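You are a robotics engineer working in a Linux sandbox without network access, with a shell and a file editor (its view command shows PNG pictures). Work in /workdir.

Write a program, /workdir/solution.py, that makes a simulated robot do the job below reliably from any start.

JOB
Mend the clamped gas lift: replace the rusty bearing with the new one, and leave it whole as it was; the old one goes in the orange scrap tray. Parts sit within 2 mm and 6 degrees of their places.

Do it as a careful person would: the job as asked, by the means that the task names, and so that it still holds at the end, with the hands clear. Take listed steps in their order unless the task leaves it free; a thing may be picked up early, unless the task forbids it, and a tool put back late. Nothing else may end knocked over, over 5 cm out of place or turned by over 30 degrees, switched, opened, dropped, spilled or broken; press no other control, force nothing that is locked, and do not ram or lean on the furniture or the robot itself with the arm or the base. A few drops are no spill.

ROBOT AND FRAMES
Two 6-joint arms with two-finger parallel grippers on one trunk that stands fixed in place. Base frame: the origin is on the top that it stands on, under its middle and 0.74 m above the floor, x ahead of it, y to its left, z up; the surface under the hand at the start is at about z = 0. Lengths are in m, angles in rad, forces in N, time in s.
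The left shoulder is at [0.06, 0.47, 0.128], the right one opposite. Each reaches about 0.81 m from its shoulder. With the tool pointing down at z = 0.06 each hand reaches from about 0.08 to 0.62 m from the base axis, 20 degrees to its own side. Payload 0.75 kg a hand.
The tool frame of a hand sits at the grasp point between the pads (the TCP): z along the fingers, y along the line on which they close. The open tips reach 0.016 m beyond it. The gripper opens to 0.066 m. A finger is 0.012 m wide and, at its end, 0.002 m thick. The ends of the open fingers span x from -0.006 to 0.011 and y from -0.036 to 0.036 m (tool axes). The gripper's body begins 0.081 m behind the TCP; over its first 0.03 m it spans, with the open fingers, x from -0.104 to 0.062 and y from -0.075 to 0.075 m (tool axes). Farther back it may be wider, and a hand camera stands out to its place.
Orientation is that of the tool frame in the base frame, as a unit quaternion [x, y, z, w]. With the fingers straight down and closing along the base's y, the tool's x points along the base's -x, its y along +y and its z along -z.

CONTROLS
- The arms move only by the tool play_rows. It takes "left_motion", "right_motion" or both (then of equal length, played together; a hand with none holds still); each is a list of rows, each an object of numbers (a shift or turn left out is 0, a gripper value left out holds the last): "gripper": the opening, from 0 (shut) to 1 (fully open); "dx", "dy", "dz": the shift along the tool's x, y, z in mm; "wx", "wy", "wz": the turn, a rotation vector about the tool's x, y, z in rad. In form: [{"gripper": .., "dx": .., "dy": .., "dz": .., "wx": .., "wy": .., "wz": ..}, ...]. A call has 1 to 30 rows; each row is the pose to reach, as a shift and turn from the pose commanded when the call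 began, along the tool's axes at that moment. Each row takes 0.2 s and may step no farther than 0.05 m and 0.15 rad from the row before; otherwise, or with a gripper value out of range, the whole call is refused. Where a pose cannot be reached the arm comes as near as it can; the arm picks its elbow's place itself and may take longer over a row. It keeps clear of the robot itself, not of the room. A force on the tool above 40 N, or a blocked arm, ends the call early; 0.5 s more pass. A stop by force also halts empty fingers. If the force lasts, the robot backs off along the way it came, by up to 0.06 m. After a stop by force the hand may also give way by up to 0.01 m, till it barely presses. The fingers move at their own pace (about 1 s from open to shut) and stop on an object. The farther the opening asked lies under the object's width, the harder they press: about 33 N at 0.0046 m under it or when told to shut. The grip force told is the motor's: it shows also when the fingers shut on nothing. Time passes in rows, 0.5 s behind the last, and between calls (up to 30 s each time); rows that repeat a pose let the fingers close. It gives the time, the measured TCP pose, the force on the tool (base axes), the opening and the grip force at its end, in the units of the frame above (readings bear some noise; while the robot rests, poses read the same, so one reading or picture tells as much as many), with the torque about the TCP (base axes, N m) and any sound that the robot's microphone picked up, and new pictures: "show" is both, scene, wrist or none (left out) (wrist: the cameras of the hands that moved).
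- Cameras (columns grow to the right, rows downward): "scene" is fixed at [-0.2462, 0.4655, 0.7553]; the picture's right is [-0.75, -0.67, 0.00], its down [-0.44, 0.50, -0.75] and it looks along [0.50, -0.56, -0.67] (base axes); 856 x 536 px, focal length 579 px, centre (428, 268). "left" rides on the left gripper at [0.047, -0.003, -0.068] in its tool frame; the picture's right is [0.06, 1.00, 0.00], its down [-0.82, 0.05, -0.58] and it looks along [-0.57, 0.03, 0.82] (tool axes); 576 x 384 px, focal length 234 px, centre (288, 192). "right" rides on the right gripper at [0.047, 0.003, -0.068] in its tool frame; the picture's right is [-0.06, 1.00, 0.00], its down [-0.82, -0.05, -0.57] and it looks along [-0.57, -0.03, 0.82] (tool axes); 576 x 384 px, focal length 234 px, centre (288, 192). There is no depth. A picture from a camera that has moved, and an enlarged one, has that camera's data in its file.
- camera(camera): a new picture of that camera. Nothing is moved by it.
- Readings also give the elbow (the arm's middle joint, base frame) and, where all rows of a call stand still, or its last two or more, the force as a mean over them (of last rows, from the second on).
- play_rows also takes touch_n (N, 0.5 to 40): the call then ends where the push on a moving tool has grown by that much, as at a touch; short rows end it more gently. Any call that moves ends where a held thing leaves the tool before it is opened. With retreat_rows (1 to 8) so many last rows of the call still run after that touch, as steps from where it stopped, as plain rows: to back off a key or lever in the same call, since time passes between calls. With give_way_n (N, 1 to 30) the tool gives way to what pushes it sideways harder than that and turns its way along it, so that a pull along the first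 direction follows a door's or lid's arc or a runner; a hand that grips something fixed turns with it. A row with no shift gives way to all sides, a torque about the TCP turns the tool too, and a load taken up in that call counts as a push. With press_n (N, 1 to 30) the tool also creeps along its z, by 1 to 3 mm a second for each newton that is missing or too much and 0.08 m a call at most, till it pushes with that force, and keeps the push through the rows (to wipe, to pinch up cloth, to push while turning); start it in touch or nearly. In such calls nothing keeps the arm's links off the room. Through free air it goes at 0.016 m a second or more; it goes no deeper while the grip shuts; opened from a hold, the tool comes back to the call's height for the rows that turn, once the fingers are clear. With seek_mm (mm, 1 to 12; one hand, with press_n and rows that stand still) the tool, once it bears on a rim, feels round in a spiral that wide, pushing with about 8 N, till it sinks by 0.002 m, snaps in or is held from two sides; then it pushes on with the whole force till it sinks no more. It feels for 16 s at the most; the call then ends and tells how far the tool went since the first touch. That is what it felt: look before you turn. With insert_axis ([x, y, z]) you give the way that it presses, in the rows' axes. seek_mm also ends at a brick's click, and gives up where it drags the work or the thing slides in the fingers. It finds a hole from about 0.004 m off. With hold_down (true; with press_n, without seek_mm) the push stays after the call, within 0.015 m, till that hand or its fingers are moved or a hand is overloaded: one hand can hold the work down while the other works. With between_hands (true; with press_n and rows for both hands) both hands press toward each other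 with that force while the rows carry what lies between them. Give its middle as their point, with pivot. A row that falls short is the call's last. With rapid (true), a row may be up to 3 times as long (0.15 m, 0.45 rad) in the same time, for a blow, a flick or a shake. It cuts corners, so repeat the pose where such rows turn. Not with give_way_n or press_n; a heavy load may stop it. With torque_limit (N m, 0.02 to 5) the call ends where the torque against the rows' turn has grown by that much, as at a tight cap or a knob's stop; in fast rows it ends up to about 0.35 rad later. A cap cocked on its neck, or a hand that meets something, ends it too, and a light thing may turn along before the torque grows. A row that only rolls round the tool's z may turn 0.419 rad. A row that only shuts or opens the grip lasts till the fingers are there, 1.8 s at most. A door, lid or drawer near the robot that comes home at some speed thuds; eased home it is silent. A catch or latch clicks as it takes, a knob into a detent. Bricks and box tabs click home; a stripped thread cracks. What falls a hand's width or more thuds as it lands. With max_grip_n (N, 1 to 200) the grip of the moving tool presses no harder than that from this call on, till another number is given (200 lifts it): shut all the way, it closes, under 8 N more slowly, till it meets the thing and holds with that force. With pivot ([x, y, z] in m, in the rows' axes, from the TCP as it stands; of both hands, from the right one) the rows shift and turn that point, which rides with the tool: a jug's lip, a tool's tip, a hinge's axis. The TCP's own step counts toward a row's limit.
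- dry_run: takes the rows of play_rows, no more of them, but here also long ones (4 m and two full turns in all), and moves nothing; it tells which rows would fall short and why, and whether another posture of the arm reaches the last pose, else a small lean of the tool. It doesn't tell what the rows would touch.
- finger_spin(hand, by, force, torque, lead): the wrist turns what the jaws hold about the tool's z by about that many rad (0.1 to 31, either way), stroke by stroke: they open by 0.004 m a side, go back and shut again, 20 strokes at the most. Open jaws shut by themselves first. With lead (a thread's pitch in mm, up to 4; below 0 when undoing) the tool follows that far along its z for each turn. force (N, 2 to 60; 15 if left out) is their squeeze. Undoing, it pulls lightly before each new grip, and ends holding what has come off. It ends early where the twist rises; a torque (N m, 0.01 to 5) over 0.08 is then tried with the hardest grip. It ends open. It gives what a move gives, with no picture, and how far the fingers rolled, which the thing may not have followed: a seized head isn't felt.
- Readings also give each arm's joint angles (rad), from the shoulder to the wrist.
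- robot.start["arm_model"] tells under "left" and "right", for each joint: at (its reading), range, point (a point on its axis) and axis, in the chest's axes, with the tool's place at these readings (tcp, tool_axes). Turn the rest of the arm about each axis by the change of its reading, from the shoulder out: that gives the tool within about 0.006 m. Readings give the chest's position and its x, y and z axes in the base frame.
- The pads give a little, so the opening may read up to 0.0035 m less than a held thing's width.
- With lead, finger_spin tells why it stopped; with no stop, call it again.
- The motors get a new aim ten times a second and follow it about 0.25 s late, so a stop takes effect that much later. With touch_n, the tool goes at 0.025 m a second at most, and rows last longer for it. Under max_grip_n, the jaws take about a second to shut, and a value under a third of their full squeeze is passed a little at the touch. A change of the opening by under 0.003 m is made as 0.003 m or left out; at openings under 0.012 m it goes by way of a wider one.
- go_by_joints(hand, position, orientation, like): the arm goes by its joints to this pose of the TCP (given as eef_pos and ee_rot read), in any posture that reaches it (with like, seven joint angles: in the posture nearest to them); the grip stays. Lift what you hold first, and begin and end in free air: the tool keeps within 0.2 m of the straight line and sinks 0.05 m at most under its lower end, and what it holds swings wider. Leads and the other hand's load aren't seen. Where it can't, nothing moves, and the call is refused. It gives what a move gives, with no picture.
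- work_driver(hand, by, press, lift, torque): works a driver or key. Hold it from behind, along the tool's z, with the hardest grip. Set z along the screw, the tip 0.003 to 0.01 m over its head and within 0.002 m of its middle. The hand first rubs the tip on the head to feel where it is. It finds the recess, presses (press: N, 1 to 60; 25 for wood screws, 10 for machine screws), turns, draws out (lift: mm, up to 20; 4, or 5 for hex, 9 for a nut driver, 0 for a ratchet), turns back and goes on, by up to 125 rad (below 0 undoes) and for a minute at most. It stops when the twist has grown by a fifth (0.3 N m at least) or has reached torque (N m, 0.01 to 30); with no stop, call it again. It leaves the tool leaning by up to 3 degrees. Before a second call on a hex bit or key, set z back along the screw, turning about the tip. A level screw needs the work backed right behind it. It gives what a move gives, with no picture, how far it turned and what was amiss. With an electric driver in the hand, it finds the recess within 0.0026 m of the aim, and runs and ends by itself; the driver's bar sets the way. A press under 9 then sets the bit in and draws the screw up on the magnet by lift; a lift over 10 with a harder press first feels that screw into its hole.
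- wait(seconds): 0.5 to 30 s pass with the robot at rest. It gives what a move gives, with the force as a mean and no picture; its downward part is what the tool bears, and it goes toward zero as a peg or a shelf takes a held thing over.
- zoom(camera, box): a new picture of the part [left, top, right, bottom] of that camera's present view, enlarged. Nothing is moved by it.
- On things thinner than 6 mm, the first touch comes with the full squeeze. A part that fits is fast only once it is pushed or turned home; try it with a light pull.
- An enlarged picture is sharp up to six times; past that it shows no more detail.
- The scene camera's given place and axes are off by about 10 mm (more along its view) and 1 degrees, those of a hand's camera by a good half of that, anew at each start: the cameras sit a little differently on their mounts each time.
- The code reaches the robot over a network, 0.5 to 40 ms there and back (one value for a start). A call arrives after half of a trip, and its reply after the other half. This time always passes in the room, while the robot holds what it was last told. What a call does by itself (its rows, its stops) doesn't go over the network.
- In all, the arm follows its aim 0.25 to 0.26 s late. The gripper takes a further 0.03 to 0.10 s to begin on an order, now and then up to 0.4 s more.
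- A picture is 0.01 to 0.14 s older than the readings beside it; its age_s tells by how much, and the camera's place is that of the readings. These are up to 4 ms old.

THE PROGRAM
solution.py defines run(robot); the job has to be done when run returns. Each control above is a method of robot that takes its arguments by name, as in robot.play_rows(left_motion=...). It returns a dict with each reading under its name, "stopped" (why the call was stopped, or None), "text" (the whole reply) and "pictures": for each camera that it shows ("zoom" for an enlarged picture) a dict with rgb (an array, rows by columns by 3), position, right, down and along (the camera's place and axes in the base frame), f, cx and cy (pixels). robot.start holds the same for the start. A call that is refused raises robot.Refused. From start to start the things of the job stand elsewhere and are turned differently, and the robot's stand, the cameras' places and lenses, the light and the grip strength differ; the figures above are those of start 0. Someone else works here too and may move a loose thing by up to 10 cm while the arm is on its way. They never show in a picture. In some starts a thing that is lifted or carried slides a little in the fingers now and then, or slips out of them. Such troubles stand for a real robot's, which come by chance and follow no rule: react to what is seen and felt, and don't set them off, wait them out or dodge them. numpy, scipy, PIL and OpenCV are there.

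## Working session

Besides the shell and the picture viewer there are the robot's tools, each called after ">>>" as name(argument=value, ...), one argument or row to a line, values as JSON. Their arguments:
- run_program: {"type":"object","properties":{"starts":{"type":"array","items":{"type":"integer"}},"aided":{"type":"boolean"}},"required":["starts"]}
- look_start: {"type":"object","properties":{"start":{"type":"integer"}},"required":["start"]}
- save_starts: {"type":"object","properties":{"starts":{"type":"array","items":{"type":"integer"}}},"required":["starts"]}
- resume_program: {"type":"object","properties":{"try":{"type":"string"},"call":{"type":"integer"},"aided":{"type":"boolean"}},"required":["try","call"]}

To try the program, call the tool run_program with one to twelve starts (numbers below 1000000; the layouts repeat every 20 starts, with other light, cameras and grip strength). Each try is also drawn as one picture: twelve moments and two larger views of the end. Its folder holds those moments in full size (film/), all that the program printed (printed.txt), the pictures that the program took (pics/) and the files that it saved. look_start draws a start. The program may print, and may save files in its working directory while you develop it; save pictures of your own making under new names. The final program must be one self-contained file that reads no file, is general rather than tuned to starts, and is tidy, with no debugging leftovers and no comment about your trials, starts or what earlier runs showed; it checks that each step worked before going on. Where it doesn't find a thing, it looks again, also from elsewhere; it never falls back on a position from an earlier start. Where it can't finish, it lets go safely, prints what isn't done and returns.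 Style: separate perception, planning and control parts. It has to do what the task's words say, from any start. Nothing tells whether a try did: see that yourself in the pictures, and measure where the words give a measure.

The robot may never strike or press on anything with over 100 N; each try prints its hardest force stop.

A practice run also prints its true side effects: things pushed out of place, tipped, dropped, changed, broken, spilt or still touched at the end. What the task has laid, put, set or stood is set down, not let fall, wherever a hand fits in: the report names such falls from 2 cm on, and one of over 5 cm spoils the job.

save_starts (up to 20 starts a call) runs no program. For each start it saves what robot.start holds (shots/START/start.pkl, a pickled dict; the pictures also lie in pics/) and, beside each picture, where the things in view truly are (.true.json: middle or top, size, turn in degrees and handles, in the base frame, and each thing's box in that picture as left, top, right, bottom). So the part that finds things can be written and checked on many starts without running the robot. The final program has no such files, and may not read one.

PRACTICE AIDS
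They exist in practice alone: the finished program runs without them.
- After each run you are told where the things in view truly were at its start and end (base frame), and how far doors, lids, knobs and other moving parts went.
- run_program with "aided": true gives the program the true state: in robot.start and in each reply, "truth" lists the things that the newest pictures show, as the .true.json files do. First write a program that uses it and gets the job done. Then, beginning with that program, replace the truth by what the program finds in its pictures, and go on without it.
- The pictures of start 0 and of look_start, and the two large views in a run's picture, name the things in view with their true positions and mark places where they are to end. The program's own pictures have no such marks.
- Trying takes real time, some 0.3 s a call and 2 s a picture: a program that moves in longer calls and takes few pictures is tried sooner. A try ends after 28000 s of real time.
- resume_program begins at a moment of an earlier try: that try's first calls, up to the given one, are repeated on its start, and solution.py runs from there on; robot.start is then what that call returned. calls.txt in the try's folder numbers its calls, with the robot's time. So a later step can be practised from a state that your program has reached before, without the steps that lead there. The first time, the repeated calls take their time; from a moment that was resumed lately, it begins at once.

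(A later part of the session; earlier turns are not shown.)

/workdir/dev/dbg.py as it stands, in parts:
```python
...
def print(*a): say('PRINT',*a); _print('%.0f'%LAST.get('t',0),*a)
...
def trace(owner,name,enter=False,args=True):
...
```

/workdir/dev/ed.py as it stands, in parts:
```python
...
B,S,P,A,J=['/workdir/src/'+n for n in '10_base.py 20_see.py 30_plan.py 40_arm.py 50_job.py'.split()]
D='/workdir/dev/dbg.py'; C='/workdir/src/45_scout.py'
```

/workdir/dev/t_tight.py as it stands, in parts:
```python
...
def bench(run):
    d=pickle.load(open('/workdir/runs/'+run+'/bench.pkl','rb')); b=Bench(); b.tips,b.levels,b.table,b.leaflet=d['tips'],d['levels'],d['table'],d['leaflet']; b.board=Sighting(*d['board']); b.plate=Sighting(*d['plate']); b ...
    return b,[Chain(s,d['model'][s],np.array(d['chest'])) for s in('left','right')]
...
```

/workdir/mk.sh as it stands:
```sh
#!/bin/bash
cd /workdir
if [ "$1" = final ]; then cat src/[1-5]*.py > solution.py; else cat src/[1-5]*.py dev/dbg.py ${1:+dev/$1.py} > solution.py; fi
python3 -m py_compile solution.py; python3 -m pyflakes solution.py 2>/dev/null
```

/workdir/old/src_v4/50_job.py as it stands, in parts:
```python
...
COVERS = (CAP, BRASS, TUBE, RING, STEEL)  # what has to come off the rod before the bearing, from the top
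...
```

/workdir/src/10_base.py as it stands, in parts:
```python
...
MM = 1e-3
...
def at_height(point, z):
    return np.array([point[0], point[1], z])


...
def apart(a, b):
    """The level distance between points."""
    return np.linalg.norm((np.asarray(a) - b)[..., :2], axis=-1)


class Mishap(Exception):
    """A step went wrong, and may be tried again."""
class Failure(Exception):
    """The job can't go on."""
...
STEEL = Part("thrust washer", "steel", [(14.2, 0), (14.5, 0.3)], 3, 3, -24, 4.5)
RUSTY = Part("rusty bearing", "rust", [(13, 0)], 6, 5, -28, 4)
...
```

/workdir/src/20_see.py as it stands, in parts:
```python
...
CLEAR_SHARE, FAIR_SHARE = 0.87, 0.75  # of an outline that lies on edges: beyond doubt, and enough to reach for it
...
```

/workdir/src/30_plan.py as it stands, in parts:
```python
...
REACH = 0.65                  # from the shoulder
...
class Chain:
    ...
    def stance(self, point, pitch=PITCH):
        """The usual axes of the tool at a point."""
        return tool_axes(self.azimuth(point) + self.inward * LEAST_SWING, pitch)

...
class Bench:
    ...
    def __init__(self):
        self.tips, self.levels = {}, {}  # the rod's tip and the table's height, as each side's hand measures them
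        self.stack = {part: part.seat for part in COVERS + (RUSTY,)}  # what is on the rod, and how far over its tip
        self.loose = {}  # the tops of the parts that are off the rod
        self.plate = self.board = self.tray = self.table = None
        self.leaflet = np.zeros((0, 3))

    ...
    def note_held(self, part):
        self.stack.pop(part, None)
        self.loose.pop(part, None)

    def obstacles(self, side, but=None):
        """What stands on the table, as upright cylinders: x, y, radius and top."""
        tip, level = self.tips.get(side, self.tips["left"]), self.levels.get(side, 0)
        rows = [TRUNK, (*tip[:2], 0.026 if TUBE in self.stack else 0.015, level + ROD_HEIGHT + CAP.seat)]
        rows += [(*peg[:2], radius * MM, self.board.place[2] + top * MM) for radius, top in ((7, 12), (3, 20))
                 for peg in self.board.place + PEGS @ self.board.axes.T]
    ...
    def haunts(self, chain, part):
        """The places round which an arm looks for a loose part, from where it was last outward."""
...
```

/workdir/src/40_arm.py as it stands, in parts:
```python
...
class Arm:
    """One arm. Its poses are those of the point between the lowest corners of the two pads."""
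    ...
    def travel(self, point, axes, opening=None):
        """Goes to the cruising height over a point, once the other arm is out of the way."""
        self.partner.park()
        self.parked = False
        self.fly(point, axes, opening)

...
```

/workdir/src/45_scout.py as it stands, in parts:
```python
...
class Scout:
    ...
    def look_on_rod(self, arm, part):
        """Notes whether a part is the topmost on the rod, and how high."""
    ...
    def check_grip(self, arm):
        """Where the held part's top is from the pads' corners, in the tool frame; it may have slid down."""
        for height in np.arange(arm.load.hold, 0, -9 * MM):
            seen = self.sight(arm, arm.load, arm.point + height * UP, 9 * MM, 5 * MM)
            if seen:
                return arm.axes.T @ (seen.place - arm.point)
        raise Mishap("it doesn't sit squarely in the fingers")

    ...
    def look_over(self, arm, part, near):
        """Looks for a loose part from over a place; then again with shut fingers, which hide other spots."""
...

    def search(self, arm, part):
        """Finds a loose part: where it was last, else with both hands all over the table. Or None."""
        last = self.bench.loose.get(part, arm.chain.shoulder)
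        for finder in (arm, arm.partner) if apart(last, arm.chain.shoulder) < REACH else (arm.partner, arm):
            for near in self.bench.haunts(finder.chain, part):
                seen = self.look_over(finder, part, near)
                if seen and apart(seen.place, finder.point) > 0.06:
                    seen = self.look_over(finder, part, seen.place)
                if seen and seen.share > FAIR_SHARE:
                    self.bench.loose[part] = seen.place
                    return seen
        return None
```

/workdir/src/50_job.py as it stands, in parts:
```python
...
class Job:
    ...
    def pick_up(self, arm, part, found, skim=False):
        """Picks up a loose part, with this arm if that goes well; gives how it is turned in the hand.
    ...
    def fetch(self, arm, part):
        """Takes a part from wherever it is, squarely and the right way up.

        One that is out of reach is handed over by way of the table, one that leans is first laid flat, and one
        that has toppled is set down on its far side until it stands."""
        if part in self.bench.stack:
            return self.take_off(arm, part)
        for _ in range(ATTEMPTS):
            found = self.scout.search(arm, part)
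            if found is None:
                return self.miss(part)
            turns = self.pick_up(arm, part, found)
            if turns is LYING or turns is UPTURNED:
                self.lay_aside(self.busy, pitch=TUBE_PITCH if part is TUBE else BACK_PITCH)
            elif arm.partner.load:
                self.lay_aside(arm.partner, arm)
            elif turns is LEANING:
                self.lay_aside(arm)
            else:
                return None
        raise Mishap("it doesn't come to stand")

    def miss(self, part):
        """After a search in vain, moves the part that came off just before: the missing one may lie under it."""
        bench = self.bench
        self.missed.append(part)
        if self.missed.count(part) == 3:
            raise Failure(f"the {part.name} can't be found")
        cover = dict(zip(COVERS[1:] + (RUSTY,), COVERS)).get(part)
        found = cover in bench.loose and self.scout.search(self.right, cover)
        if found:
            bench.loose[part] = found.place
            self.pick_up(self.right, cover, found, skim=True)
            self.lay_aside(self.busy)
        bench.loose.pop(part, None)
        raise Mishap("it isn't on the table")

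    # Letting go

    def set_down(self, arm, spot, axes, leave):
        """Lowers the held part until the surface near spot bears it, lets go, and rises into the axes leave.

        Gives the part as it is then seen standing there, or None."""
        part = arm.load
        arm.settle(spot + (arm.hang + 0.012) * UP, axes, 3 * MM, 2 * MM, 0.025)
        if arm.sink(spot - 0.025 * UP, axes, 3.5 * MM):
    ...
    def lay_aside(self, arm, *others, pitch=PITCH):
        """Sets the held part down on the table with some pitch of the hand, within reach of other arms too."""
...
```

```bash
cd /workdir && python3 - <<'E'
from PIL import Image, ImageDraw
import glob,os
ps=sorted(glob.glob('runs/062_start1015/pics/*_zoom.png'),key=lambda p:int(os.path.basename(p).split('_')[0]))
ids=[int(os.path.basename(p).split('_')[0]) for p in ps]
sel=[i for i in ids if 878<=i<=898][-12:]+[i for i in ids if 1510<=i<=1530][-12:]+[i for i in ids if 2634<=i<=2693][:16]
W=250;H=167
im=Image.new('RGB',(W*8,H*5))
for k,i in enumerate(sel):
    t=Image.open(f'runs/062_start1015/pics/{i:03d}_zoom.png').convert('RGB').resize((W,H))
    ImageDraw.Draw(t).text((4,4),str(i),fill=(255,0,0))
    im.paste(t,(k%8*W,k//8*H))
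im.save('/tmp/m1015c.png')
E
```

```text
(no output)
```

View /tmp/m1015c.png

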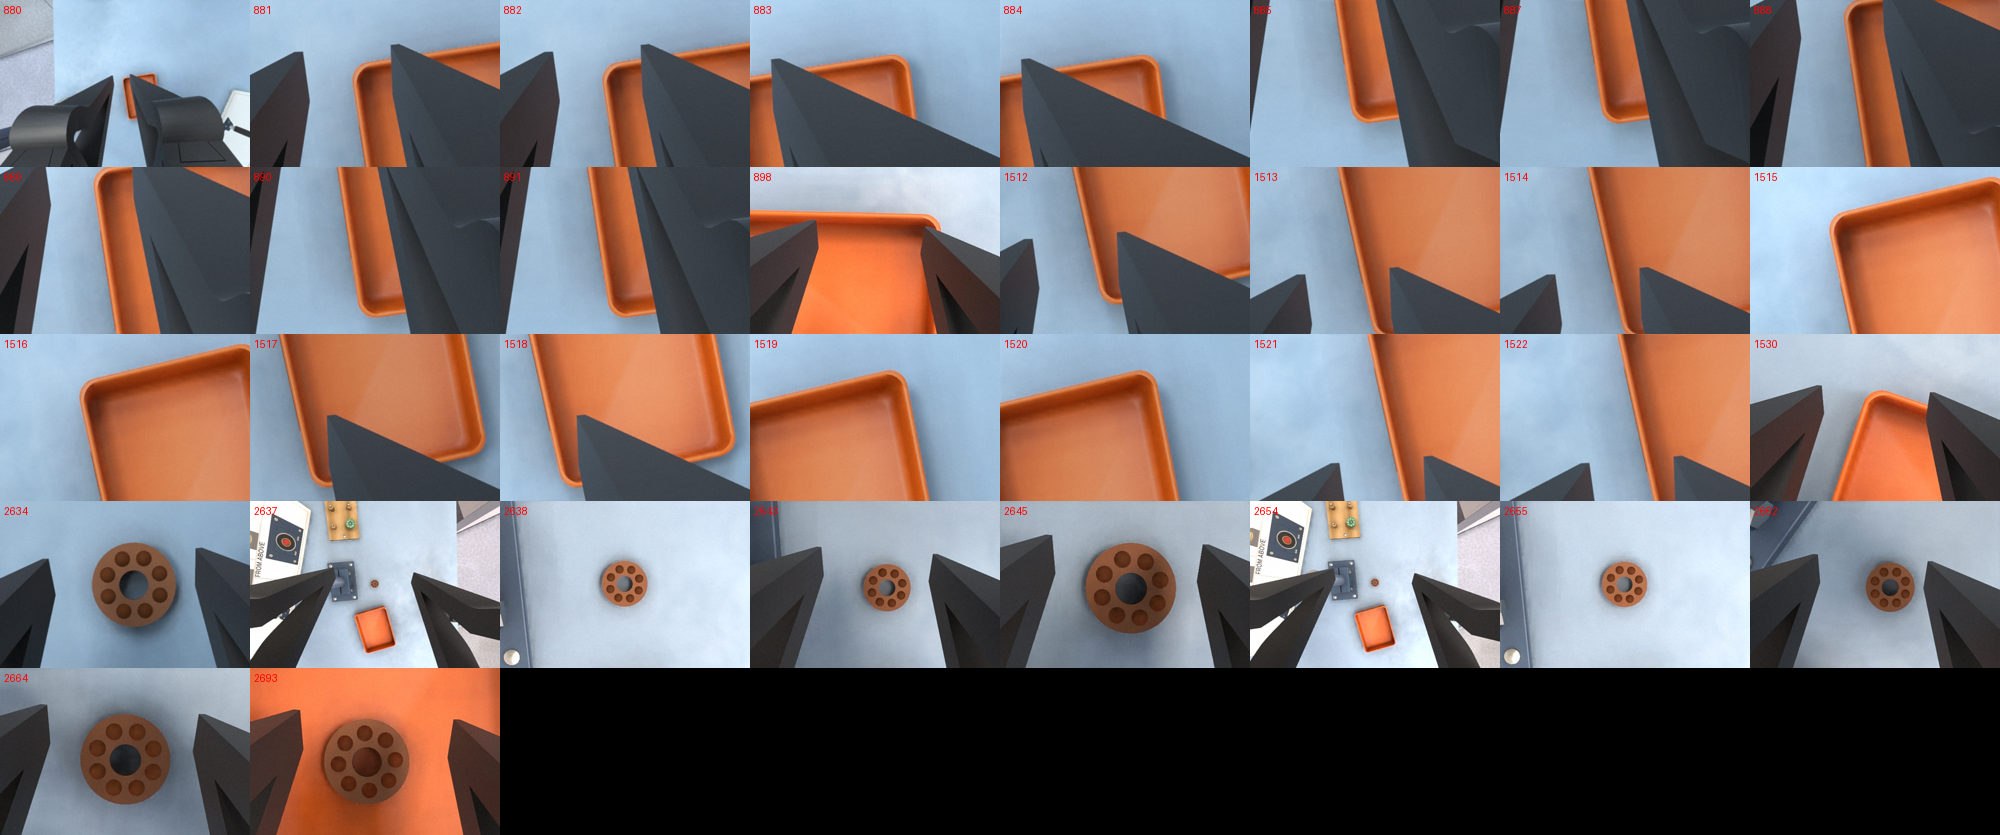

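```bash
cd /workdir && python3 - <<'E'
import re
def sub(path, old, new):
    t=open(path).read(); assert t.count(old)==1,(path,old,t.count(old)); open(path,'w').write(t.replace(old,new))
sub('src/30_plan.py',"""        self.loose = {}  # the tops of the parts that are off the rod
""","""        self.loose = {}  # the tops of the parts that are off the rod
        self.covers = dict(zip(COVERS[1:] + (RUSTY,), COVERS))  # what lies on each part not yet held or found loose
""")
sub('src/30_plan.py',"""        self.stack.pop(part, None)
        self.loose.pop(part, None)
""","""        self.stack.pop(part, None)
        self.loose.pop(part, None)
        self.covers.pop(part, None)

    def note_loose(self, part, top):
        self.loose[part] = top
        self.covers.pop(part, None)
""")
sub('src/45_scout.py',"""    def search(self, arm, part):
        \"\"\"Finds a loose part: where it was last, else with both hands all over the table. Or None.\"\"\"
        last = self.bench.loose.get(part, arm.chain.shoulder)
        for finder in (arm, arm.partner) if apart(last, arm.chain.shoulder) < REACH else (arm.partner, arm):
            for near in self.bench.haunts(finder.chain, part):
                seen = self.look_over(finder, part, near)
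                if seen and apart(seen.place, finder.point) > 0.06:
                    seen = self.look_over(finder, part, seen.place)
                if seen and seen.share > FAIR_SHARE:
                    self.bench.loose[part] = seen.place
                    return seen
        return None
""","""    def search_round(self, arm, part, near):
        \"\"\"Finds a loose part round a place, and makes sure of it from nearly over it. Or None.\"\"\"
        seen = self.look_over(arm, part, near)
        if seen and apart(seen.place, arm.point) > 0.06:
            seen = self.look_over(arm, part, seen.place)
        if not (seen and seen.share > FAIR_SHARE):
            return None
        self.bench.note_loose(part, seen.place)
        return seen

    def search(self, arm, part):
        \"\"\"Finds a loose part: where it was last, else with both hands all over the table. Or None.\"\"\"
        last = self.bench.loose.get(part, arm.chain.shoulder)
        for finder in (arm, arm.partner) if apart(last, arm.chain.shoulder) < REACH else (arm.partner, arm):
            for near in self.bench.haunts(finder.chain, part):
                seen = self.search_round(finder, part, near)
                if seen:
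                    return seen
        return None
""")
sub('src/50_job.py',"""            found = self.scout.search(arm, part)
            if found is None:
""","""            found = self.uncover(part) or self.scout.search(arm, part)
            if found is None:
""")
t=open('src/50_job.py').read()
a=t.index('    def miss(self, part):'); b=t.index('    # Letting go')
t=t[:a]+'''    def uncover(self, part):
        """A part that has left the rod unheld may have come along under the one before it, so that one is moved.

        Gives the part once it shows where the other has lain, or None."""
        cover = self.bench.covers.get(part)
        for _ in range(3):
            found = cover and self.scout.search(self.right, cover)
            if not found:
                break
            self.bench.loose[part] = found.place
            self.pick_up(self.right, cover, found, skim=True)
            self.lay_aside(self.busy)
            seen = self.scout.search_round(self.busy, part, found.place)
            if seen:
                return seen
        return None

    def miss(self, part):
        """Notes that a whole search has been in vain."""
        self.missed.append(part)
        if self.missed.count(part) == 3:
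            raise Failure(f"the {part.name} can't be found")
        self.bench.loose.pop(part, None)
        raise Mishap("it isn't on the table")

'''+t[b:]
open('src/50_job.py','w').write(t)
E
cat > dev/c3.py <<'E'

# ===== staged case: the rusty bearing lies under the thrust washer; ends after the scrap step =====
trace(Job,'uncover',True)
_remove=Job.remove
STAGED=[]
def remove(s,part):
    if part is not STEEL or STAGED: return _remove(s,part)
    STEEL.hold=6.5*MM
    try: _remove(s,part)
    finally: STEEL.hold=4.5*MM
    STAGED.append(1); b=s.bench; arm=s.right
    s.scout.look_on_rod(arm,RUSTY)
    if RUSTY in b.stack:
        print('STAGE by hand')
        s.fetch(arm,RUSTY); seen=s.lay_aside(arm)
        s.fetch(arm,STEEL)
        axes=arm.chain.stance(seen.place); arm.travel(seen.place,axes)
        held=axes@s.scout.check_grip(arm)
        s.set_down(arm,at_height(seen.place-held-np.array([2.,0,0])*MM,b.levels['right']+6*MM),axes,axes)
    else: print('STAGE came along')
    b.loose.pop(RUSTY,None); b.stack[RUSTY]=RUSTY.seat; b.covers[RUSTY]=STEEL
Job.remove=remove
class Done(BaseException): pass
_mount=Job.mount
def mount(s,part):
    print('SCRAPPED'); raise Done()
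Job.mount=mount
_look2=Arm.look
def look2(s,*a):
    if LAST.get('n',0)>750: print('TOO LONG'); raise Done()
    return _look2(s,*a)
Arm.look=look2
E
./mk.sh c3; diff -r old/src_v10 src | grep -c '^[<>]'; awk 'length>120' src/*.py
```

```text
53
```

>>> run_program(
  starts=[615,601,602,604,607,609,612,618],
  aided=true,
)

```text
start 615: the program crashed; ended at 526 s after 337 calls; force stops 0; side effects: none; picture: runs/063_start615/film.png
truly, at the start (base frame, m): new bearing middle [0.255, -0.26, 0.022], turned -90.0 degrees; outer tube middle [0.3, -0.1, 0.133], turned -90.0 degrees; brass washer middle [0.3, -0.1, 0.196], turned -90.0 degrees; retaining cap middle [0.3, -0.1, 0.207], turned -90.0 degrees; orange scrap tray top [0.213, 0.058, 0.004], turned -79.0 degrees; leaflet middle [0.523, -0.142, 0.133], turned -108.0 degrees
truly, at the end (base frame, m): rubber bumper middle [0.3, -0.1, 0.135], turned -90.0 degrees; thrust washer middle [0.3, -0.1, 0.171], turned -102.0 degrees; new bearing middle [0.255, -0.26, 0.022], turned -90.0 degrees; thrust washer middle [0.475, -0.471, 0.002], turned -141.0 degrees; cushion ring middle [0.359, -0.474, 0.004], turned -142.0 degrees; outer tube middle [0.545, -0.445, 0.061], turned -141.0 degrees; brass washer middle [0.414, -0.422, 0.002], turned -133.0 degrees; retaining cap middle [0.413, -0.472, 0.008], turned -173.0 degrees; rusty bearing middle [0.217, 0.057, 0.008], turned -106.0 degrees; orange scrap tray top [0.212, 0.057, 0.004], turned -79.0 degrees; orange scrap tray middle [0.212, 0.057, 0.014], turned -79.0 degrees; leaflet middle [0.523, -0.142, 0.133], turned -108.0 degrees
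319 STAGE came along
331 Trying to put the rusty bearing into the tray: it isn't where it should be
526 SCRAPPED
Traceback (most recent call last):
  File "solution.py", line 1713, in run
    try: _run(Spy(robot))
         ~~~~^^^^^^^^^^^^
  File "solution.py", line 1618, in run
    Job(robot).run()
    ~~~~~~~~~~~~~~^^
  File "solution.py", line 1609, in run
    self.persist(*step)
    ~~~~~~~~~~~~^^^^^^^
  File "solution.py", line 1584, in persist
    return step(part)
  File "solution.py", line 1741, in mount
    print('SCRAPPED'); raise Done()
                       ^^^^^^^^^^^^
<run_path>.Done

start 601: the program crashed; ended at 661 s after 431 calls; force stops 0; side effects: none; picture: runs/063_start601/film.png
truly, at the start (base frame, m): new bearing middle [0.284, -0.262, 0.01], turned -87.0 degrees; outer tube middle [0.3, -0.1, 0.133], turned -90.0 degrees; brass washer middle [0.3, -0.1, 0.196], turned -90.0 degrees; retaining cap middle [0.3, -0.1, 0.207], turned -90.0 degrees; orange scrap tray top [0.225, 0.099, 0.004], turned -59.0 degrees; leaflet middle [0.552, -0.043, 0.133], turned -72.0 degrees
truly, at the end (base frame, m): rubber bumper middle [0.3, -0.1, 0.135], turned -90.0 degrees; thrust washer middle [0.3, -0.1, 0.171], turned -91.0 degrees; new bearing middle [0.284, -0.262, 0.01], turned -87.0 degrees; thrust washer middle [0.435, -0.502, 0.002], turned -142.0 degrees; cushion ring middle [0.375, -0.482, 0.004], turned -138.0 degrees; outer tube middle [0.543, -0.404, 0.061], turned -141.0 degrees; brass washer middle [0.377, -0.42, 0.002], turned -126.0 degrees; retaining cap middle [0.414, -0.452, 0.008], turned -145.0 degrees; rusty bearing middle [0.227, 0.094, 0.008], turned -84.0 degrees; orange scrap tray top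 [0.226, 0.097, 0.004], turned -59.0 degrees; orange scrap tray middle [0.226, 0.097, 0.014], turned -59.0 degrees; leaflet middle [0.552, -0.043, 0.133], turned -72.0 degrees
254 Trying to take off the cushion ring: it has slipped out of the fingers
373 STAGE by hand
486 Trying to put the rusty bearing into the tray: it isn't where it should be
661 SCRAPPED
Traceback (most recent call last):
  File "solution.py", line 1713, in run
    try: _run(Spy(robot))
         ~~~~^^^^^^^^^^^^
  File "solution.py", line 1618, in run
    Job(robot).run()
    ~~~~~~~~~~~~~~^^
  File "solution.py", line 1609, in run
    self.persist(*step)
    ~~~~~~~~~~~~^^^^^^^
  File "solution.py", line 1584, in persist
    return step(part)
  File "solution.py", line 1741, in mount
    print('SCRAPPED'); raise Done()
                       ^^^^^^^^^^^^
<run_path>.Done

start 602: the program crashed; ended at 676 s after 449 calls; force stops 0; side effects: none; picture: runs/063_start602/film.png
truly, at the start (base frame, m): new bearing middle [0.205, -0.21, 0.022], turned -90.0 degrees; outer tube middle [0.25, -0.05, 0.133], turned -90.0 degrees; brass washer middle [0.25, -0.05, 0.196], turned -90.0 degrees; retaining cap middle [0.25, -0.05, 0.207], turned -90.0 degrees; orange scrap tray top [0.203, 0.181, 0.004], turned -62.0 degrees; leaflet middle [0.477, -0.002, 0.133], turned -98.0 degrees
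truly, at the end (base frame, m): rubber bumper middle [0.25, -0.05, 0.135], turned -90.0 degrees; thrust washer middle [0.25, -0.05, 0.171], turned -97.0 degrees; new bearing middle [0.205, -0.21, 0.022], turned -90.0 degrees; thrust washer middle [0.449, -0.514, 0.002], turned 167.0 degrees; cushion ring middle [0.381, -0.493, 0.004], turned 170.0 degrees; outer tube middle [0.548, -0.413, 0.061], turned -155.0 degrees; brass washer middle [0.39, -0.422, 0.002], turned -154.0 degrees; retaining cap middle [0.42, -0.463, 0.008], turned -158.0 degrees; rusty bearing middle [0.202, 0.175, 0.008], turned -89.0 degrees; orange scrap tray top [0.204, 0.179, 0.004], turned -62.0 degrees; orange scrap tray middle [0.204, 0.179, 0.014], turned -62.0 degrees; leaflet middle [0.477, -0.002, 0.133], turned -98.0 degrees
241 Trying to take off the cushion ring: it has slipped out of the fingers
345 STAGE by hand
463 Trying to put the rusty bearing into the tray: it isn't where it should be
608 Trying to put the rusty bearing into the tray: it isn't where it should be
676 SCRAPPED
Traceback (most recent call last):
  File "solution.py", line 1713, in run
    try: _run(Spy(robot))
         ~~~~^^^^^^^^^^^^
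  File "solution.py", line 1618, in run
    Job(robot).run()
    ~~~~~~~~~~~~~~^^
  File "solution.py", line 1609, in run
    self.persist(*step)
    ~~~~~~~~~~~~^^^^^^^
  File "solution.py", line 1584, in persist
    return step(part)
  File "solution.py", line 1741, in mount
    print('SCRAPPED'); raise Done()
                       ^^^^^^^^^^^^
<run_path>.Done

start 604: the program crashed; ended at 629 s after 402 calls; force stops 0; side effects: none; picture: runs/063_start604/film.png
truly, at the start (base frame, m): new bearing middle [0.255, -0.21, 0.022], turned -90.0 degrees; outer tube middle [0.3, -0.05, 0.133], turned -90.0 degrees; brass washer middle [0.3, -0.05, 0.196], turned -90.0 degrees; retaining cap middle [0.3, -0.05, 0.207], turned -90.0 degrees; orange scrap tray top [0.184, 0.046, 0.004], turned -64.0 degrees
truly, at the end (base frame, m): rubber bumper middle [0.3, -0.05, 0.135], turned -90.0 degrees; thrust washer middle [0.3, -0.05, 0.171], turned -88.0 degrees; new bearing middle [0.255, -0.21, 0.022], turned -90.0 degrees; thrust washer middle [0.457, -0.421, 0.002], turned -132.0 degrees; cushion ring middle [0.365, -0.471, 0.004], turned -138.0 degrees; outer tube middle [0.546, -0.409, 0.061], turned -143.0 degrees; brass washer middle [0.394, -0.418, 0.002], turned -128.0 degrees; retaining cap middle [0.416, -0.462, 0.008], turned -151.0 degrees; rusty bearing middle [0.184, 0.038, 0.008], turned -130.0 degrees; orange scrap tray top [0.184, 0.045, 0.004], turned -64.0 degrees; orange scrap tray middle [0.184, 0.045, 0.014], turned -64.0 degrees; leaflet middle [0.571, 0.019, 0.133], turned -80.0 degrees
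331 STAGE by hand
437 Trying to put the rusty bearing into the tray: it isn't where it should be
629 SCRAPPED
Traceback (most recent call last):
  File "solution.py", line 1713, in run
    try: _run(Spy(robot))
         ~~~~^^^^^^^^^^^^
  File "solution.py", line 1618, in run
    Job(robot).run()
    ~~~~~~~~~~~~~~^^
  File "solution.py", line 1609, in run
    self.persist(*step)
    ~~~~~~~~~~~~^^^^^^^
  File "solution.py", line 1584, in persist
    return step(part)
  File "solution.py", line 1741, in mount
    print('SCRAPPED'); raise Done()
                       ^^^^^^^^^^^^
<run_path>.Done

start 607: the program crashed; ended at 812 s after 516 calls; force stops 0; side effects: none; picture: runs/063_start607/film.png
truly, at the start (base frame, m): new bearing middle [0.229, -0.306, 0.01], turned -103.0 degrees; outer tube middle [0.25, -0.1, 0.133], turned -90.0 degrees; brass washer middle [0.25, -0.1, 0.196], turned -90.0 degrees; retaining cap middle [0.25, -0.1, 0.207], turned -90.0 degrees; orange scrap tray top [0.203, 0.033, 0.004], turned -97.0 degrees
truly, at the end (base frame, m): rubber bumper middle [0.25, -0.1, 0.135], turned -90.0 degrees; thrust washer middle [0.25, -0.1, 0.171], turned -94.0 degrees; new bearing middle [0.229, -0.306, 0.01], turned -103.0 degrees; thrust washer middle [0.437, -0.505, 0.002], turned 175.0 degrees; cushion ring middle [0.375, -0.486, 0.004], turned -140.0 degrees; outer tube middle [0.543, -0.407, 0.061], turned -151.0 degrees; brass washer middle [0.377, -0.423, 0.002], turned -131.0 degrees; retaining cap middle [0.415, -0.454, 0.008], turned -153.0 degrees; rusty bearing middle [0.204, 0.031, 0.008], turned -70.0 degrees; orange scrap tray top [0.204, 0.032, 0.004], turned -97.0 degrees; orange scrap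 tray middle [0.204, 0.032, 0.014], turned -97.0 degrees; leaflet middle [0.444, 0.041, 0.133], turned -103.0 degrees
253 Trying to take off the cushion ring: it has slipped out of the fingers
366 STAGE by hand
479 Trying to put the rusty bearing into the tray: it isn't where it should be
513 Trying to put the rusty bearing into the tray: it has slipped out of the fingers
812 SCRAPPED
Traceback (most recent call last):
  File "solution.py", line 1713, in run
    try: _run(Spy(robot))
         ~~~~^^^^^^^^^^^^
  File "solution.py", line 1618, in run
    Job(robot).run()
    ~~~~~~~~~~~~~~^^
  File "solution.py", line 1609, in run
    self.persist(*step)
    ~~~~~~~~~~~~^^^^^^^
  File "solution.py", line 1584, in persist
    return step(part)
  File "solution.py", line 1741, in mount
    print('SCRAPPED'); raise Done()
                       ^^^^^^^^^^^^
<run_path>.Done

start 609: the program crashed; ended at 614 s after 400 calls; force stops 0; side effects: none; picture: runs/063_start609/film.png
truly, at the start (base frame, m): new bearing middle [0.207, -0.285, 0.01], turned -85.0 degrees; outer tube middle [0.25, -0.1, 0.133], turned -90.0 degrees; brass washer middle [0.25, -0.1, 0.196], turned -90.0 degrees; retaining cap middle [0.25, -0.1, 0.207], turned -90.0 degrees; orange scrap tray top [0.202, 0.073, 0.004], turned -118.0 degrees; leaflet middle [0.427, -0.147, 0.133], turned -88.0 degrees
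truly, at the end (base frame, m): rubber bumper middle [0.25, -0.1, 0.135], turned -90.0 degrees; thrust washer middle [0.25, -0.1, 0.171], turned -91.0 degrees; new bearing middle [0.207, -0.285, 0.01], turned -85.0 degrees; thrust washer middle [0.466, -0.49, 0.002], turned -142.0 degrees; cushion ring middle [0.38, -0.488, 0.004], turned -143.0 degrees; outer tube middle [0.536, -0.447, 0.061], turned -151.0 degrees; brass washer middle [0.389, -0.417, 0.002], turned -130.0 degrees; retaining cap middle [0.415, -0.458, 0.008], turned -160.0 degrees; rusty bearing middle [0.205, 0.069, 0.008], turned -72.0 degrees; orange scrap tray top [0.202, 0.072, 0.004], turned -118.0 degrees; orange scrap tray middle [0.202, 0.072, 0.014], turned -118.0 degrees; leaflet middle [0.427, -0.147, 0.133], turned -88.0 degrees
325 STAGE by hand
439 Trying to put the rusty bearing into the tray: it isn't where it should be
614 SCRAPPED
Traceback (most recent call last):
  File "solution.py", line 1713, in run
    try: _run(Spy(robot))
         ~~~~^^^^^^^^^^^^
  File "solution.py", line 1618, in run
    Job(robot).run()
    ~~~~~~~~~~~~~~^^
  File "solution.py", line 1609, in run
    self.persist(*step)
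    ~~~~~~~~~~~~^^^^^^^
  File "solution.py", line 1584, in persist
    return step(part)
  File "solution.py", line 1741, in mount
    print('SCRAPPED'); raise Done()
                       ^^^^^^^^^^^^
<run_path>.Done

start 612: the program crashed; ended at 644 s after 423 calls; force stops 0; side effects: none; picture: runs/063_start612/film.png
truly, at the start (base frame, m): new bearing middle [0.256, -0.184, 0.01], turned -95.0 degrees; outer tube middle [0.3, 0.0, 0.133], turned -90.0 degrees; brass washer middle [0.3, 0.0, 0.196], turned -90.0 degrees; retaining cap middle [0.3, 0.0, 0.207], turned -90.0 degrees; orange scrap tray top [0.215, 0.164, 0.004], turned -57.0 degrees; orange scrap tray middle [0.215, 0.164, 0.014], turned -57.0 degrees
truly, at the end (base frame, m): rubber bumper middle [0.3, 0.0, 0.135], turned -90.0 degrees; thrust washer middle [0.3, 0.0, 0.171], turned -88.0 degrees; new bearing middle [0.256, -0.184, 0.01], turned -95.0 degrees; thrust washer middle [0.465, -0.485, 0.002], turned 173.0 degrees; cushion ring middle [0.388, -0.413, 0.004], turned -130.0 degrees; outer tube middle [0.546, -0.405, 0.061], turned -147.0 degrees; brass washer middle [0.379, -0.475, 0.002], turned -141.0 degrees; retaining cap middle [0.42, -0.454, 0.008], turned -152.0 degrees; rusty bearing middle [0.218, 0.16, 0.008], turned -82.0 degrees; orange scrap tray top [0.218, 0.161, 0.004], turned -57.0 degrees; orange scrap tray middle [0.218, 0.161, 0.014], turned -57.0 degrees; leaflet middle [0.482, -0.006, 0.133], turned -81.0 degrees
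344 STAGE by hand
467 Trying to put the rusty bearing into the tray: it isn't where it should be
644 SCRAPPED
Traceback (most recent call last):
  File "solution.py", line 1713, in run
    try: _run(Spy(robot))
         ~~~~^^^^^^^^^^^^
  File "solution.py", line 1618, in run
    Job(robot).run()
    ~~~~~~~~~~~~~~^^
  File "solution.py", line 1609, in run
    self.persist(*step)
    ~~~~~~~~~~~~^^^^^^^
  File "solution.py", line 1584, in persist
    return step(part)
  File "solution.py", line 1741, in mount
    print('SCRAPPED'); raise Done()
                       ^^^^^^^^^^^^
<run_path>.Done

start 618: the program crashed; ended at 540 s after 339 calls; force stops 0; side effects: none; picture: runs/063_start618/film.png
truly, at the start (base frame, m): new bearing middle [0.255, -0.181, 0.01], turned -82.0 degrees; outer tube middle [0.3, 0.0, 0.133], turned -90.0 degrees; brass washer middle [0.3, 0.0, 0.196], turned -90.0 degrees; retaining cap middle [0.3, 0.0, 0.207], turned -90.0 degrees; orange scrap tray top [0.176, 0.133, 0.004], turned -81.0 degrees
truly, at the end (base frame, m): rubber bumper middle [0.3, 0.0, 0.135], turned -90.0 degrees; thrust washer middle [0.3, 0.0, 0.171], turned -83.0 degrees; new bearing middle [0.255, -0.181, 0.01], turned -82.0 degrees; thrust washer middle [0.479, -0.442, 0.002], turned -137.0 degrees; cushion ring middle [0.378, -0.495, 0.004], turned -144.0 degrees; outer tube middle [0.548, -0.411, 0.061], turned -147.0 degrees; brass washer middle [0.39, -0.421, 0.002], turned -133.0 degrees; retaining cap middle [0.422, -0.463, 0.008], turned -155.0 degrees; rusty bearing middle [0.173, 0.126, 0.008], turned -120.0 degrees; orange scrap tray top [0.176, 0.131, 0.004], turned -81.0 degrees; orange scrap tray middle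 [0.176, 0.131, 0.014], turned -81.0 degrees; leaflet middle [0.517, 0.013, 0.133], turned -107.0 degrees
331 STAGE came along
344 Trying to put the rusty bearing into the tray: it isn't where it should be
540 SCRAPPED
Traceback (most recent call last):
  File "solution.py", line 1713, in run
    try: _run(Spy(robot))
         ~~~~^^^^^^^^^^^^
  File "solution.py", line 1618, in run
    Job(robot).run()
    ~~~~~~~~~~~~~~^^
  File "solution.py", line 1609, in run
    self.persist(*step)
    ~~~~~~~~~~~~^^^^^^^
  File "solution.py", line 1584, in persist
    return step(part)
  File "solution.py", line 1741, in mount
    print('SCRAPPED'); raise Done()
                       ^^^^^^^^^^^^
<run_path>.Done
```

```bash
cd /workdir && for d in runs/063_*; do echo "== $d"; awk '/STAGE/{f=1} f' $d/log.txt | grep -E "UNCOVER|uncover|PICK_UP|PRINT|LOOK_OVER| grip " | cut -c1-130 | awk '/UNCOVER/{g=1} g' | head -24; done | grep -v LOOK_OVER | head -120; ./mk.sh final; grep -n -i -E "open\(|truth|pickle|\.json|debug|TODO|trial|stage[^s]" solution.py; wc -l solution.py; diff old/final_061.py solution.py
```

```text
== runs/063_start601
 417.5 #271   UNCOVER thrust washer
 421.0 #274   PICK_UP right thrust washer <[ 436.7 -500.9   20.9] tilt 0.0 sh 0.93>
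 447.9 #293    grip 25.5 33.3 at [ 435.2 -509.7    1.2]
 485.5 #314  PRINT Trying to put the rusty bearing into the tray: it isn't where it should be
 490.7 #319    UNCOVER rusty bearing
 498.9 #323     PICK_UP right thrust washer <[ 445.3 -398.8   16.4] tilt 0.0 sh 0.97>
 517.7 #336      grip 25.5 33.1 at [ 448.1 -407.8    9. ]
 545.6 #354    uncover  -> <[ 443.4 -400.3    8.6] tilt 0.0 sh 1.00>
 545.6 #354    PICK_UP left rusty bearing <[ 443.4 -400.3    8.6] tilt 0.0 sh 1.00>
 567.8 #370     grip 24.3 32.8 at [ 445.7 -409.2    4.4]
 595.1 #385    UNCOVER rusty bearing
 607.4 #389    PICK_UP left rusty bearing <[188.9 -95.9   6.2] tilt 0.0 sh 1.00>
 630.4 #407     grip 23.7 32.8 at [188.6 -98.    3.3]
 661.0 #431  PRINT SCRAPPED
== runs/063_start602
 390.4 #264   UNCOVER thrust washer
 393.9 #267   PICK_UP right thrust washer <[ 445.8 -515.    19. ] tilt 0.0 sh 0.92>
 429.4 #293    grip 25.5 33.5 at [ 446.4 -509.8   -0.6]
 463.3 #312  PRINT Trying to put the rusty bearing into the tray: it isn't where it should be
 468.1 #317    UNCOVER rusty bearing
 476.0 #321     PICK_UP right thrust washer <[ 455.5 -418.9   11.9] tilt 0.0 sh 1.00>
 496.5 #336      grip 25.5 33.1 at [ 453.6 -415.8    6.6]
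 522.2 #353    uncover  -> <[ 455.2 -420.8    4.8] tilt 0.0 sh 1.00>
 522.2 #353    PICK_UP left rusty bearing <[ 455.2 -420.8    4.8] tilt 0.0 sh 1.00>
 546.1 #372     grip 23.7 32.9 at [ 453.2 -417.8    1.4]
 575.0 #388    UNCOVER rusty bearing
 587.3 #392    PICK_UP left rusty bearing <[ 166.1 -112.8    6.9] tilt 0.0 sh 1.00>
 608.2 #401  PRINT Trying to put the rusty bearing into the tray: it isn't where it should be
 610.4 #403    UNCOVER rusty bearing
 629.2 #411    PICK_UP left rusty bearing <[155.9 -35.3   6.9] tilt 0.0 sh 1.00>
 647.2 #426     grip 23.7 33.9 at [162.6 -33.6   4.1]
 676.3 #449  PRINT SCRAPPED
== runs/063_start604
 372.0 #244   UNCOVER thrust washer
 375.5 #247   PICK_UP right thrust washer <[ 452.7 -424.7   16.3] tilt 0.0 sh 0.92>
 402.1 #266    grip 25.7 27.4 at [ 452.1 -420.8   -1.6]
 437.0 #285  PRINT Trying to put the rusty bearing into the tray: it isn't where it should be
 441.8 #290    UNCOVER rusty bearing
 449.5 #294     PICK_UP right thrust washer <[ 435.2 -514.3   11.5] tilt 0.0 sh 1.00>
 467.3 #307      grip 25.7 26.7 at [ 435.7 -509.8    5.4]
 492.2 #323    uncover  -> <[ 435.1 -513.5    4.6] tilt 0.0 sh 1.00>
 492.2 #323    PICK_UP left rusty bearing <[ 435.1 -513.5    4.6] tilt 0.0 sh 1.00>
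 516.9 #341     grip 24.6 26.8 at [ 436.2 -510.2    0.9]
 543.1 #355    UNCOVER rusty bearing
 555.6 #359    PICK_UP left rusty bearing <[ 197.4 -117.4   10.5] tilt 0.0 sh 1.00>
 589.3 #377     grip 23.8 27.4 at [ 192.9 -115.2    4.7]
 629.1 #402  PRINT SCRAPPED
== runs/063_start607
 412.8 #267   UNCOVER thrust washer
 416.4 #270   PICK_UP right thrust washer <[ 437.1 -503.2   24.4] tilt 20.0 sh 0.98>
 445.1 #288    grip 25.5 32.3 at [ 438.2 -510.5    1.1]
 479.1 #306  PRINT Trying to put the rusty bearing into the tray: it isn't where it should be
 484.1 #311    UNCOVER rusty bearing
 492.3 #315     PICK_UP right thrust washer <[ 448.1 -401.5   14.6] tilt 0.0 sh 0.96>
 510.7 #328      grip 25.5 31.5 at [ 447.5 -409.1    9.5]
 513.1 #330  PRINT Trying to put the rusty bearing into the tray: it has slipped out of the fingers
 515.8 #332    UNCOVER rusty bearing
 662.4 #416     PICK_UP right thrust washer <[ 443.5 -394.1   13.8] tilt 0.0 sh 0.99>
 682.9 #431      grip 25.5 32.5 at [ 445.5 -401.8    9.5]
 710.0 #448    uncover  -> <[ 444.4 -400.2    6.6] tilt 0.0 sh 1.00>
 710.0 #448    PICK_UP left rusty bearing <[ 444.4 -400.2    6.6] tilt 0.0 sh 1.00>
 730.9 #463     grip 23.8 31.8 at [ 444.  -408.1    3. ]
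 755.9 #477    UNCOVER rusty bearing
== runs/063_start609
 369.6 #239   UNCOVER thrust washer
 372.8 #242   PICK_UP right thrust washer <[ 453.6 -501.7   18.1] tilt 0.0 sh 0.91>
 402.1 #263    grip 25.8 30.6 at [ 453.8 -502.    -1.1]
 439.4 #283  PRINT Trying to put the rusty bearing into the tray: it isn't where it should be
 444.7 #288    UNCOVER rusty bearing
 452.9 #292     PICK_UP right thrust washer <[ 414.7 -544.2   12.1] tilt 0.0 sh 1.00>
 474.2 #307      grip 25.6 30.1 at [ 415.5 -542.6    6. ]
 499.8 #324    uncover  -> <[ 415.8 -543.1    5. ] tilt 0.0 sh 1.00>
 499.8 #324    PICK_UP left rusty bearing <[ 415.8 -543.1    5. ] tilt 0.0 sh 1.00>
 517.8 #337     grip 23.8 29.8 at [ 417.3 -542.2    1.3]
 545.5 #352    UNCOVER rusty bearing
 558.3 #356    PICK_UP left rusty bearing <[145.7 -97.7   3.1] tilt 0.0 sh 1.00>
 584.4 #378     grip 25.0 30.0 at [141.3 -95.1  -0.9]
 614.2 #400  PRINT SCRAPPED
== runs/063_start612
 387.3 #254   UNCOVER thrust washer
 390.6 #257   PICK_UP right thrust washer <[ 465.2 -487.9   27.2] tilt 20.4 sh 0.95>
 435.4 #282    grip 25.6 32.7 at [ 470.3 -492.7   -0.4]
 467.4 #300  PRINT Trying to put the rusty bearing into the tray: it isn't where it should be
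 472.4 #305    UNCOVER rusty bearing
 480.2 #309     PICK_UP right thrust washer <[ 454.  -405.5   14.7] tilt 0.0 sh 1.00>
 500.0 #324      grip 25.4 33.1 at [ 456.  -408.1    8.3]
 525.2 #342    uncover  -> <[ 455.1 -405.3    8. ] tilt 0.0 sh 1.00>
 525.2 #342    PICK_UP left rusty bearing <[ 455.1 -405.3    8. ] tilt 0.0 sh 1.00>
 548.5 #360     grip 23.7 32.7 at [ 456.6 -409.     2.5]
 580.0 #377    UNCOVER rusty bearing
 592.5 #381    PICK_UP left rusty bearing <[205.4 -86.7   2. ] tilt 0.0 sh 1.00>
 617.5 #402     grip 23.7 32.6 at [202.9 -86.5  -0.9]
 644.4 #423  PRINT SCRAPPED
== runs/063_start615
 335.9 #220    UNCOVER rusty bearing
 344.0 #224     PICK_UP right thrust washer <[ 438.5 -520.6    5.5] tilt 0.0 sh 0.99>
 369.6 #244      grip 25.7 29.1 at [ 441.1 -512.2    1. ]
 395.8 #262    uncover  -> <[ 438.3 -520.5   -1.9] tilt 0.0 sh 1.00>
 395.8 #262    PICK_UP left rusty bearing <[ 438.3 -520.5   -1.9] tilt 0.0 sh 1.00>
 415.8 #277     grip 24.8 29.1 at [ 441.8 -510.7   -3.4]
 442.1 #291    UNCOVER rusty bearing
 454.4 #295    PICK_UP left rusty bearing <[197.8 -97.4   3.4] tilt 0.0 sh 1.00>
 487.5 #313     grip 24.8 29.0 at [ 187.9 -102.7    5.8]
 526.0 #337  PRINT SCRAPPED
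== runs/063_start618
 348.9 #222    UNCOVER rusty bearing
 356.4 #226     PICK_UP right thrust washer <[ 448.8 -513.3   10.6] tilt 0.0 sh 1.00>
 378.1 #242      grip 25.6 32.6 at [ 445.1 -511.1    4.2]
 401.9 #258    uncover  -> <[ 448.5 -514.2    3.8] tilt 0.0 sh 1.00>
 401.9 #258    PICK_UP left rusty bearing <[ 448.5 -514.2    3.8] tilt 0.0 sh 1.00>
 422.6 #273     grip 24.6 32.9 at [ 445.9 -510.9    1.2]
 448.9 #288    UNCOVER rusty bearing
 461.2 #292    PICK_UP left rusty bearing <[213.9 -97.3   2. ] tilt 0.0 sh 1.00>
 501.0 #315     grip 24.4 33.1 at [214.7 -96.1  -3.1]
 539.9 #339  PRINT SCRAPPED
1618 solution.py
795a796
>         self.covers = dict(zip(COVERS[1:] + (RUSTY,), COVERS))  # what lies on each part not yet held or found loose
810a812,816
>         self.covers.pop(part, None)
> 
>     def note_loose(self, part, top):
>         self.loose[part] = top
>         self.covers.pop(part, None)
1291a1298,1307
>     def search_round(self, arm, part, near):
>         """Finds a loose part round a place, and makes sure of it from nearly over it. Or None."""
>         seen = self.look_over(arm, part, near)
>         if seen and apart(seen.place, arm.point) > 0.06:
>             seen = self.look_over(arm, part, seen.place)
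>         if not (seen and seen.share > FAIR_SHARE):
>             return None
>         self.bench.note_loose(part, seen.place)
>         return seen
> 
1297,1301c1313,1314
<                 seen = self.look_over(finder, part, near)
<                 if seen and apart(seen.place, finder.point) > 0.06:
<                     seen = self.look_over(finder, part, seen.place)
<                 if seen and seen.share > FAIR_SHARE:
<                     self.bench.loose[part] = seen.place
---
>                 seen = self.search_round(finder, part, near)
>                 if seen:
1417c1430
<             found = self.scout.search(arm, part)
---
>             found = self.uncover(part) or self.scout.search(arm, part)
1430a1444,1460
>     def uncover(self, part):
>         """A part that has left the rod unheld may have come along under the one before it, so that one is moved.
> 
>         Gives the part once it shows where the other has lain, or None."""
>         cover = self.bench.covers.get(part)
>         for _ in range(3):
>             found = cover and self.scout.search(self.right, cover)
>             if not found:
>                 break
>             self.bench.loose[part] = found.place
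>             self.pick_up(self.right, cover, found, skim=True)
>             self.lay_aside(self.busy)
>             seen = self.scout.search_round(self.busy, part, found.place)
>             if seen:
>                 return seen
>         return None
> 
1432,1433c1462
<         """After a search in vain, moves the part that came off just before: the missing one may lie under it."""
<         bench = self.bench
---
>         """Notes that a whole search has been in vain."""
1437,1443c1466
<         cover = dict(zip(COVERS[1:] + (RUSTY,), COVERS)).get(part)
<         found = cover in bench.loose and self.scout.search(self.right, cover)
<         if found:
<             bench.loose[part] = found.place
<             self.pick_up(self.right, cover, found, skim=True)
<             self.lay_aside(self.busy)
<         bench.loose.pop(part, None)
---
>         self.bench.loose.pop(part, None)
```

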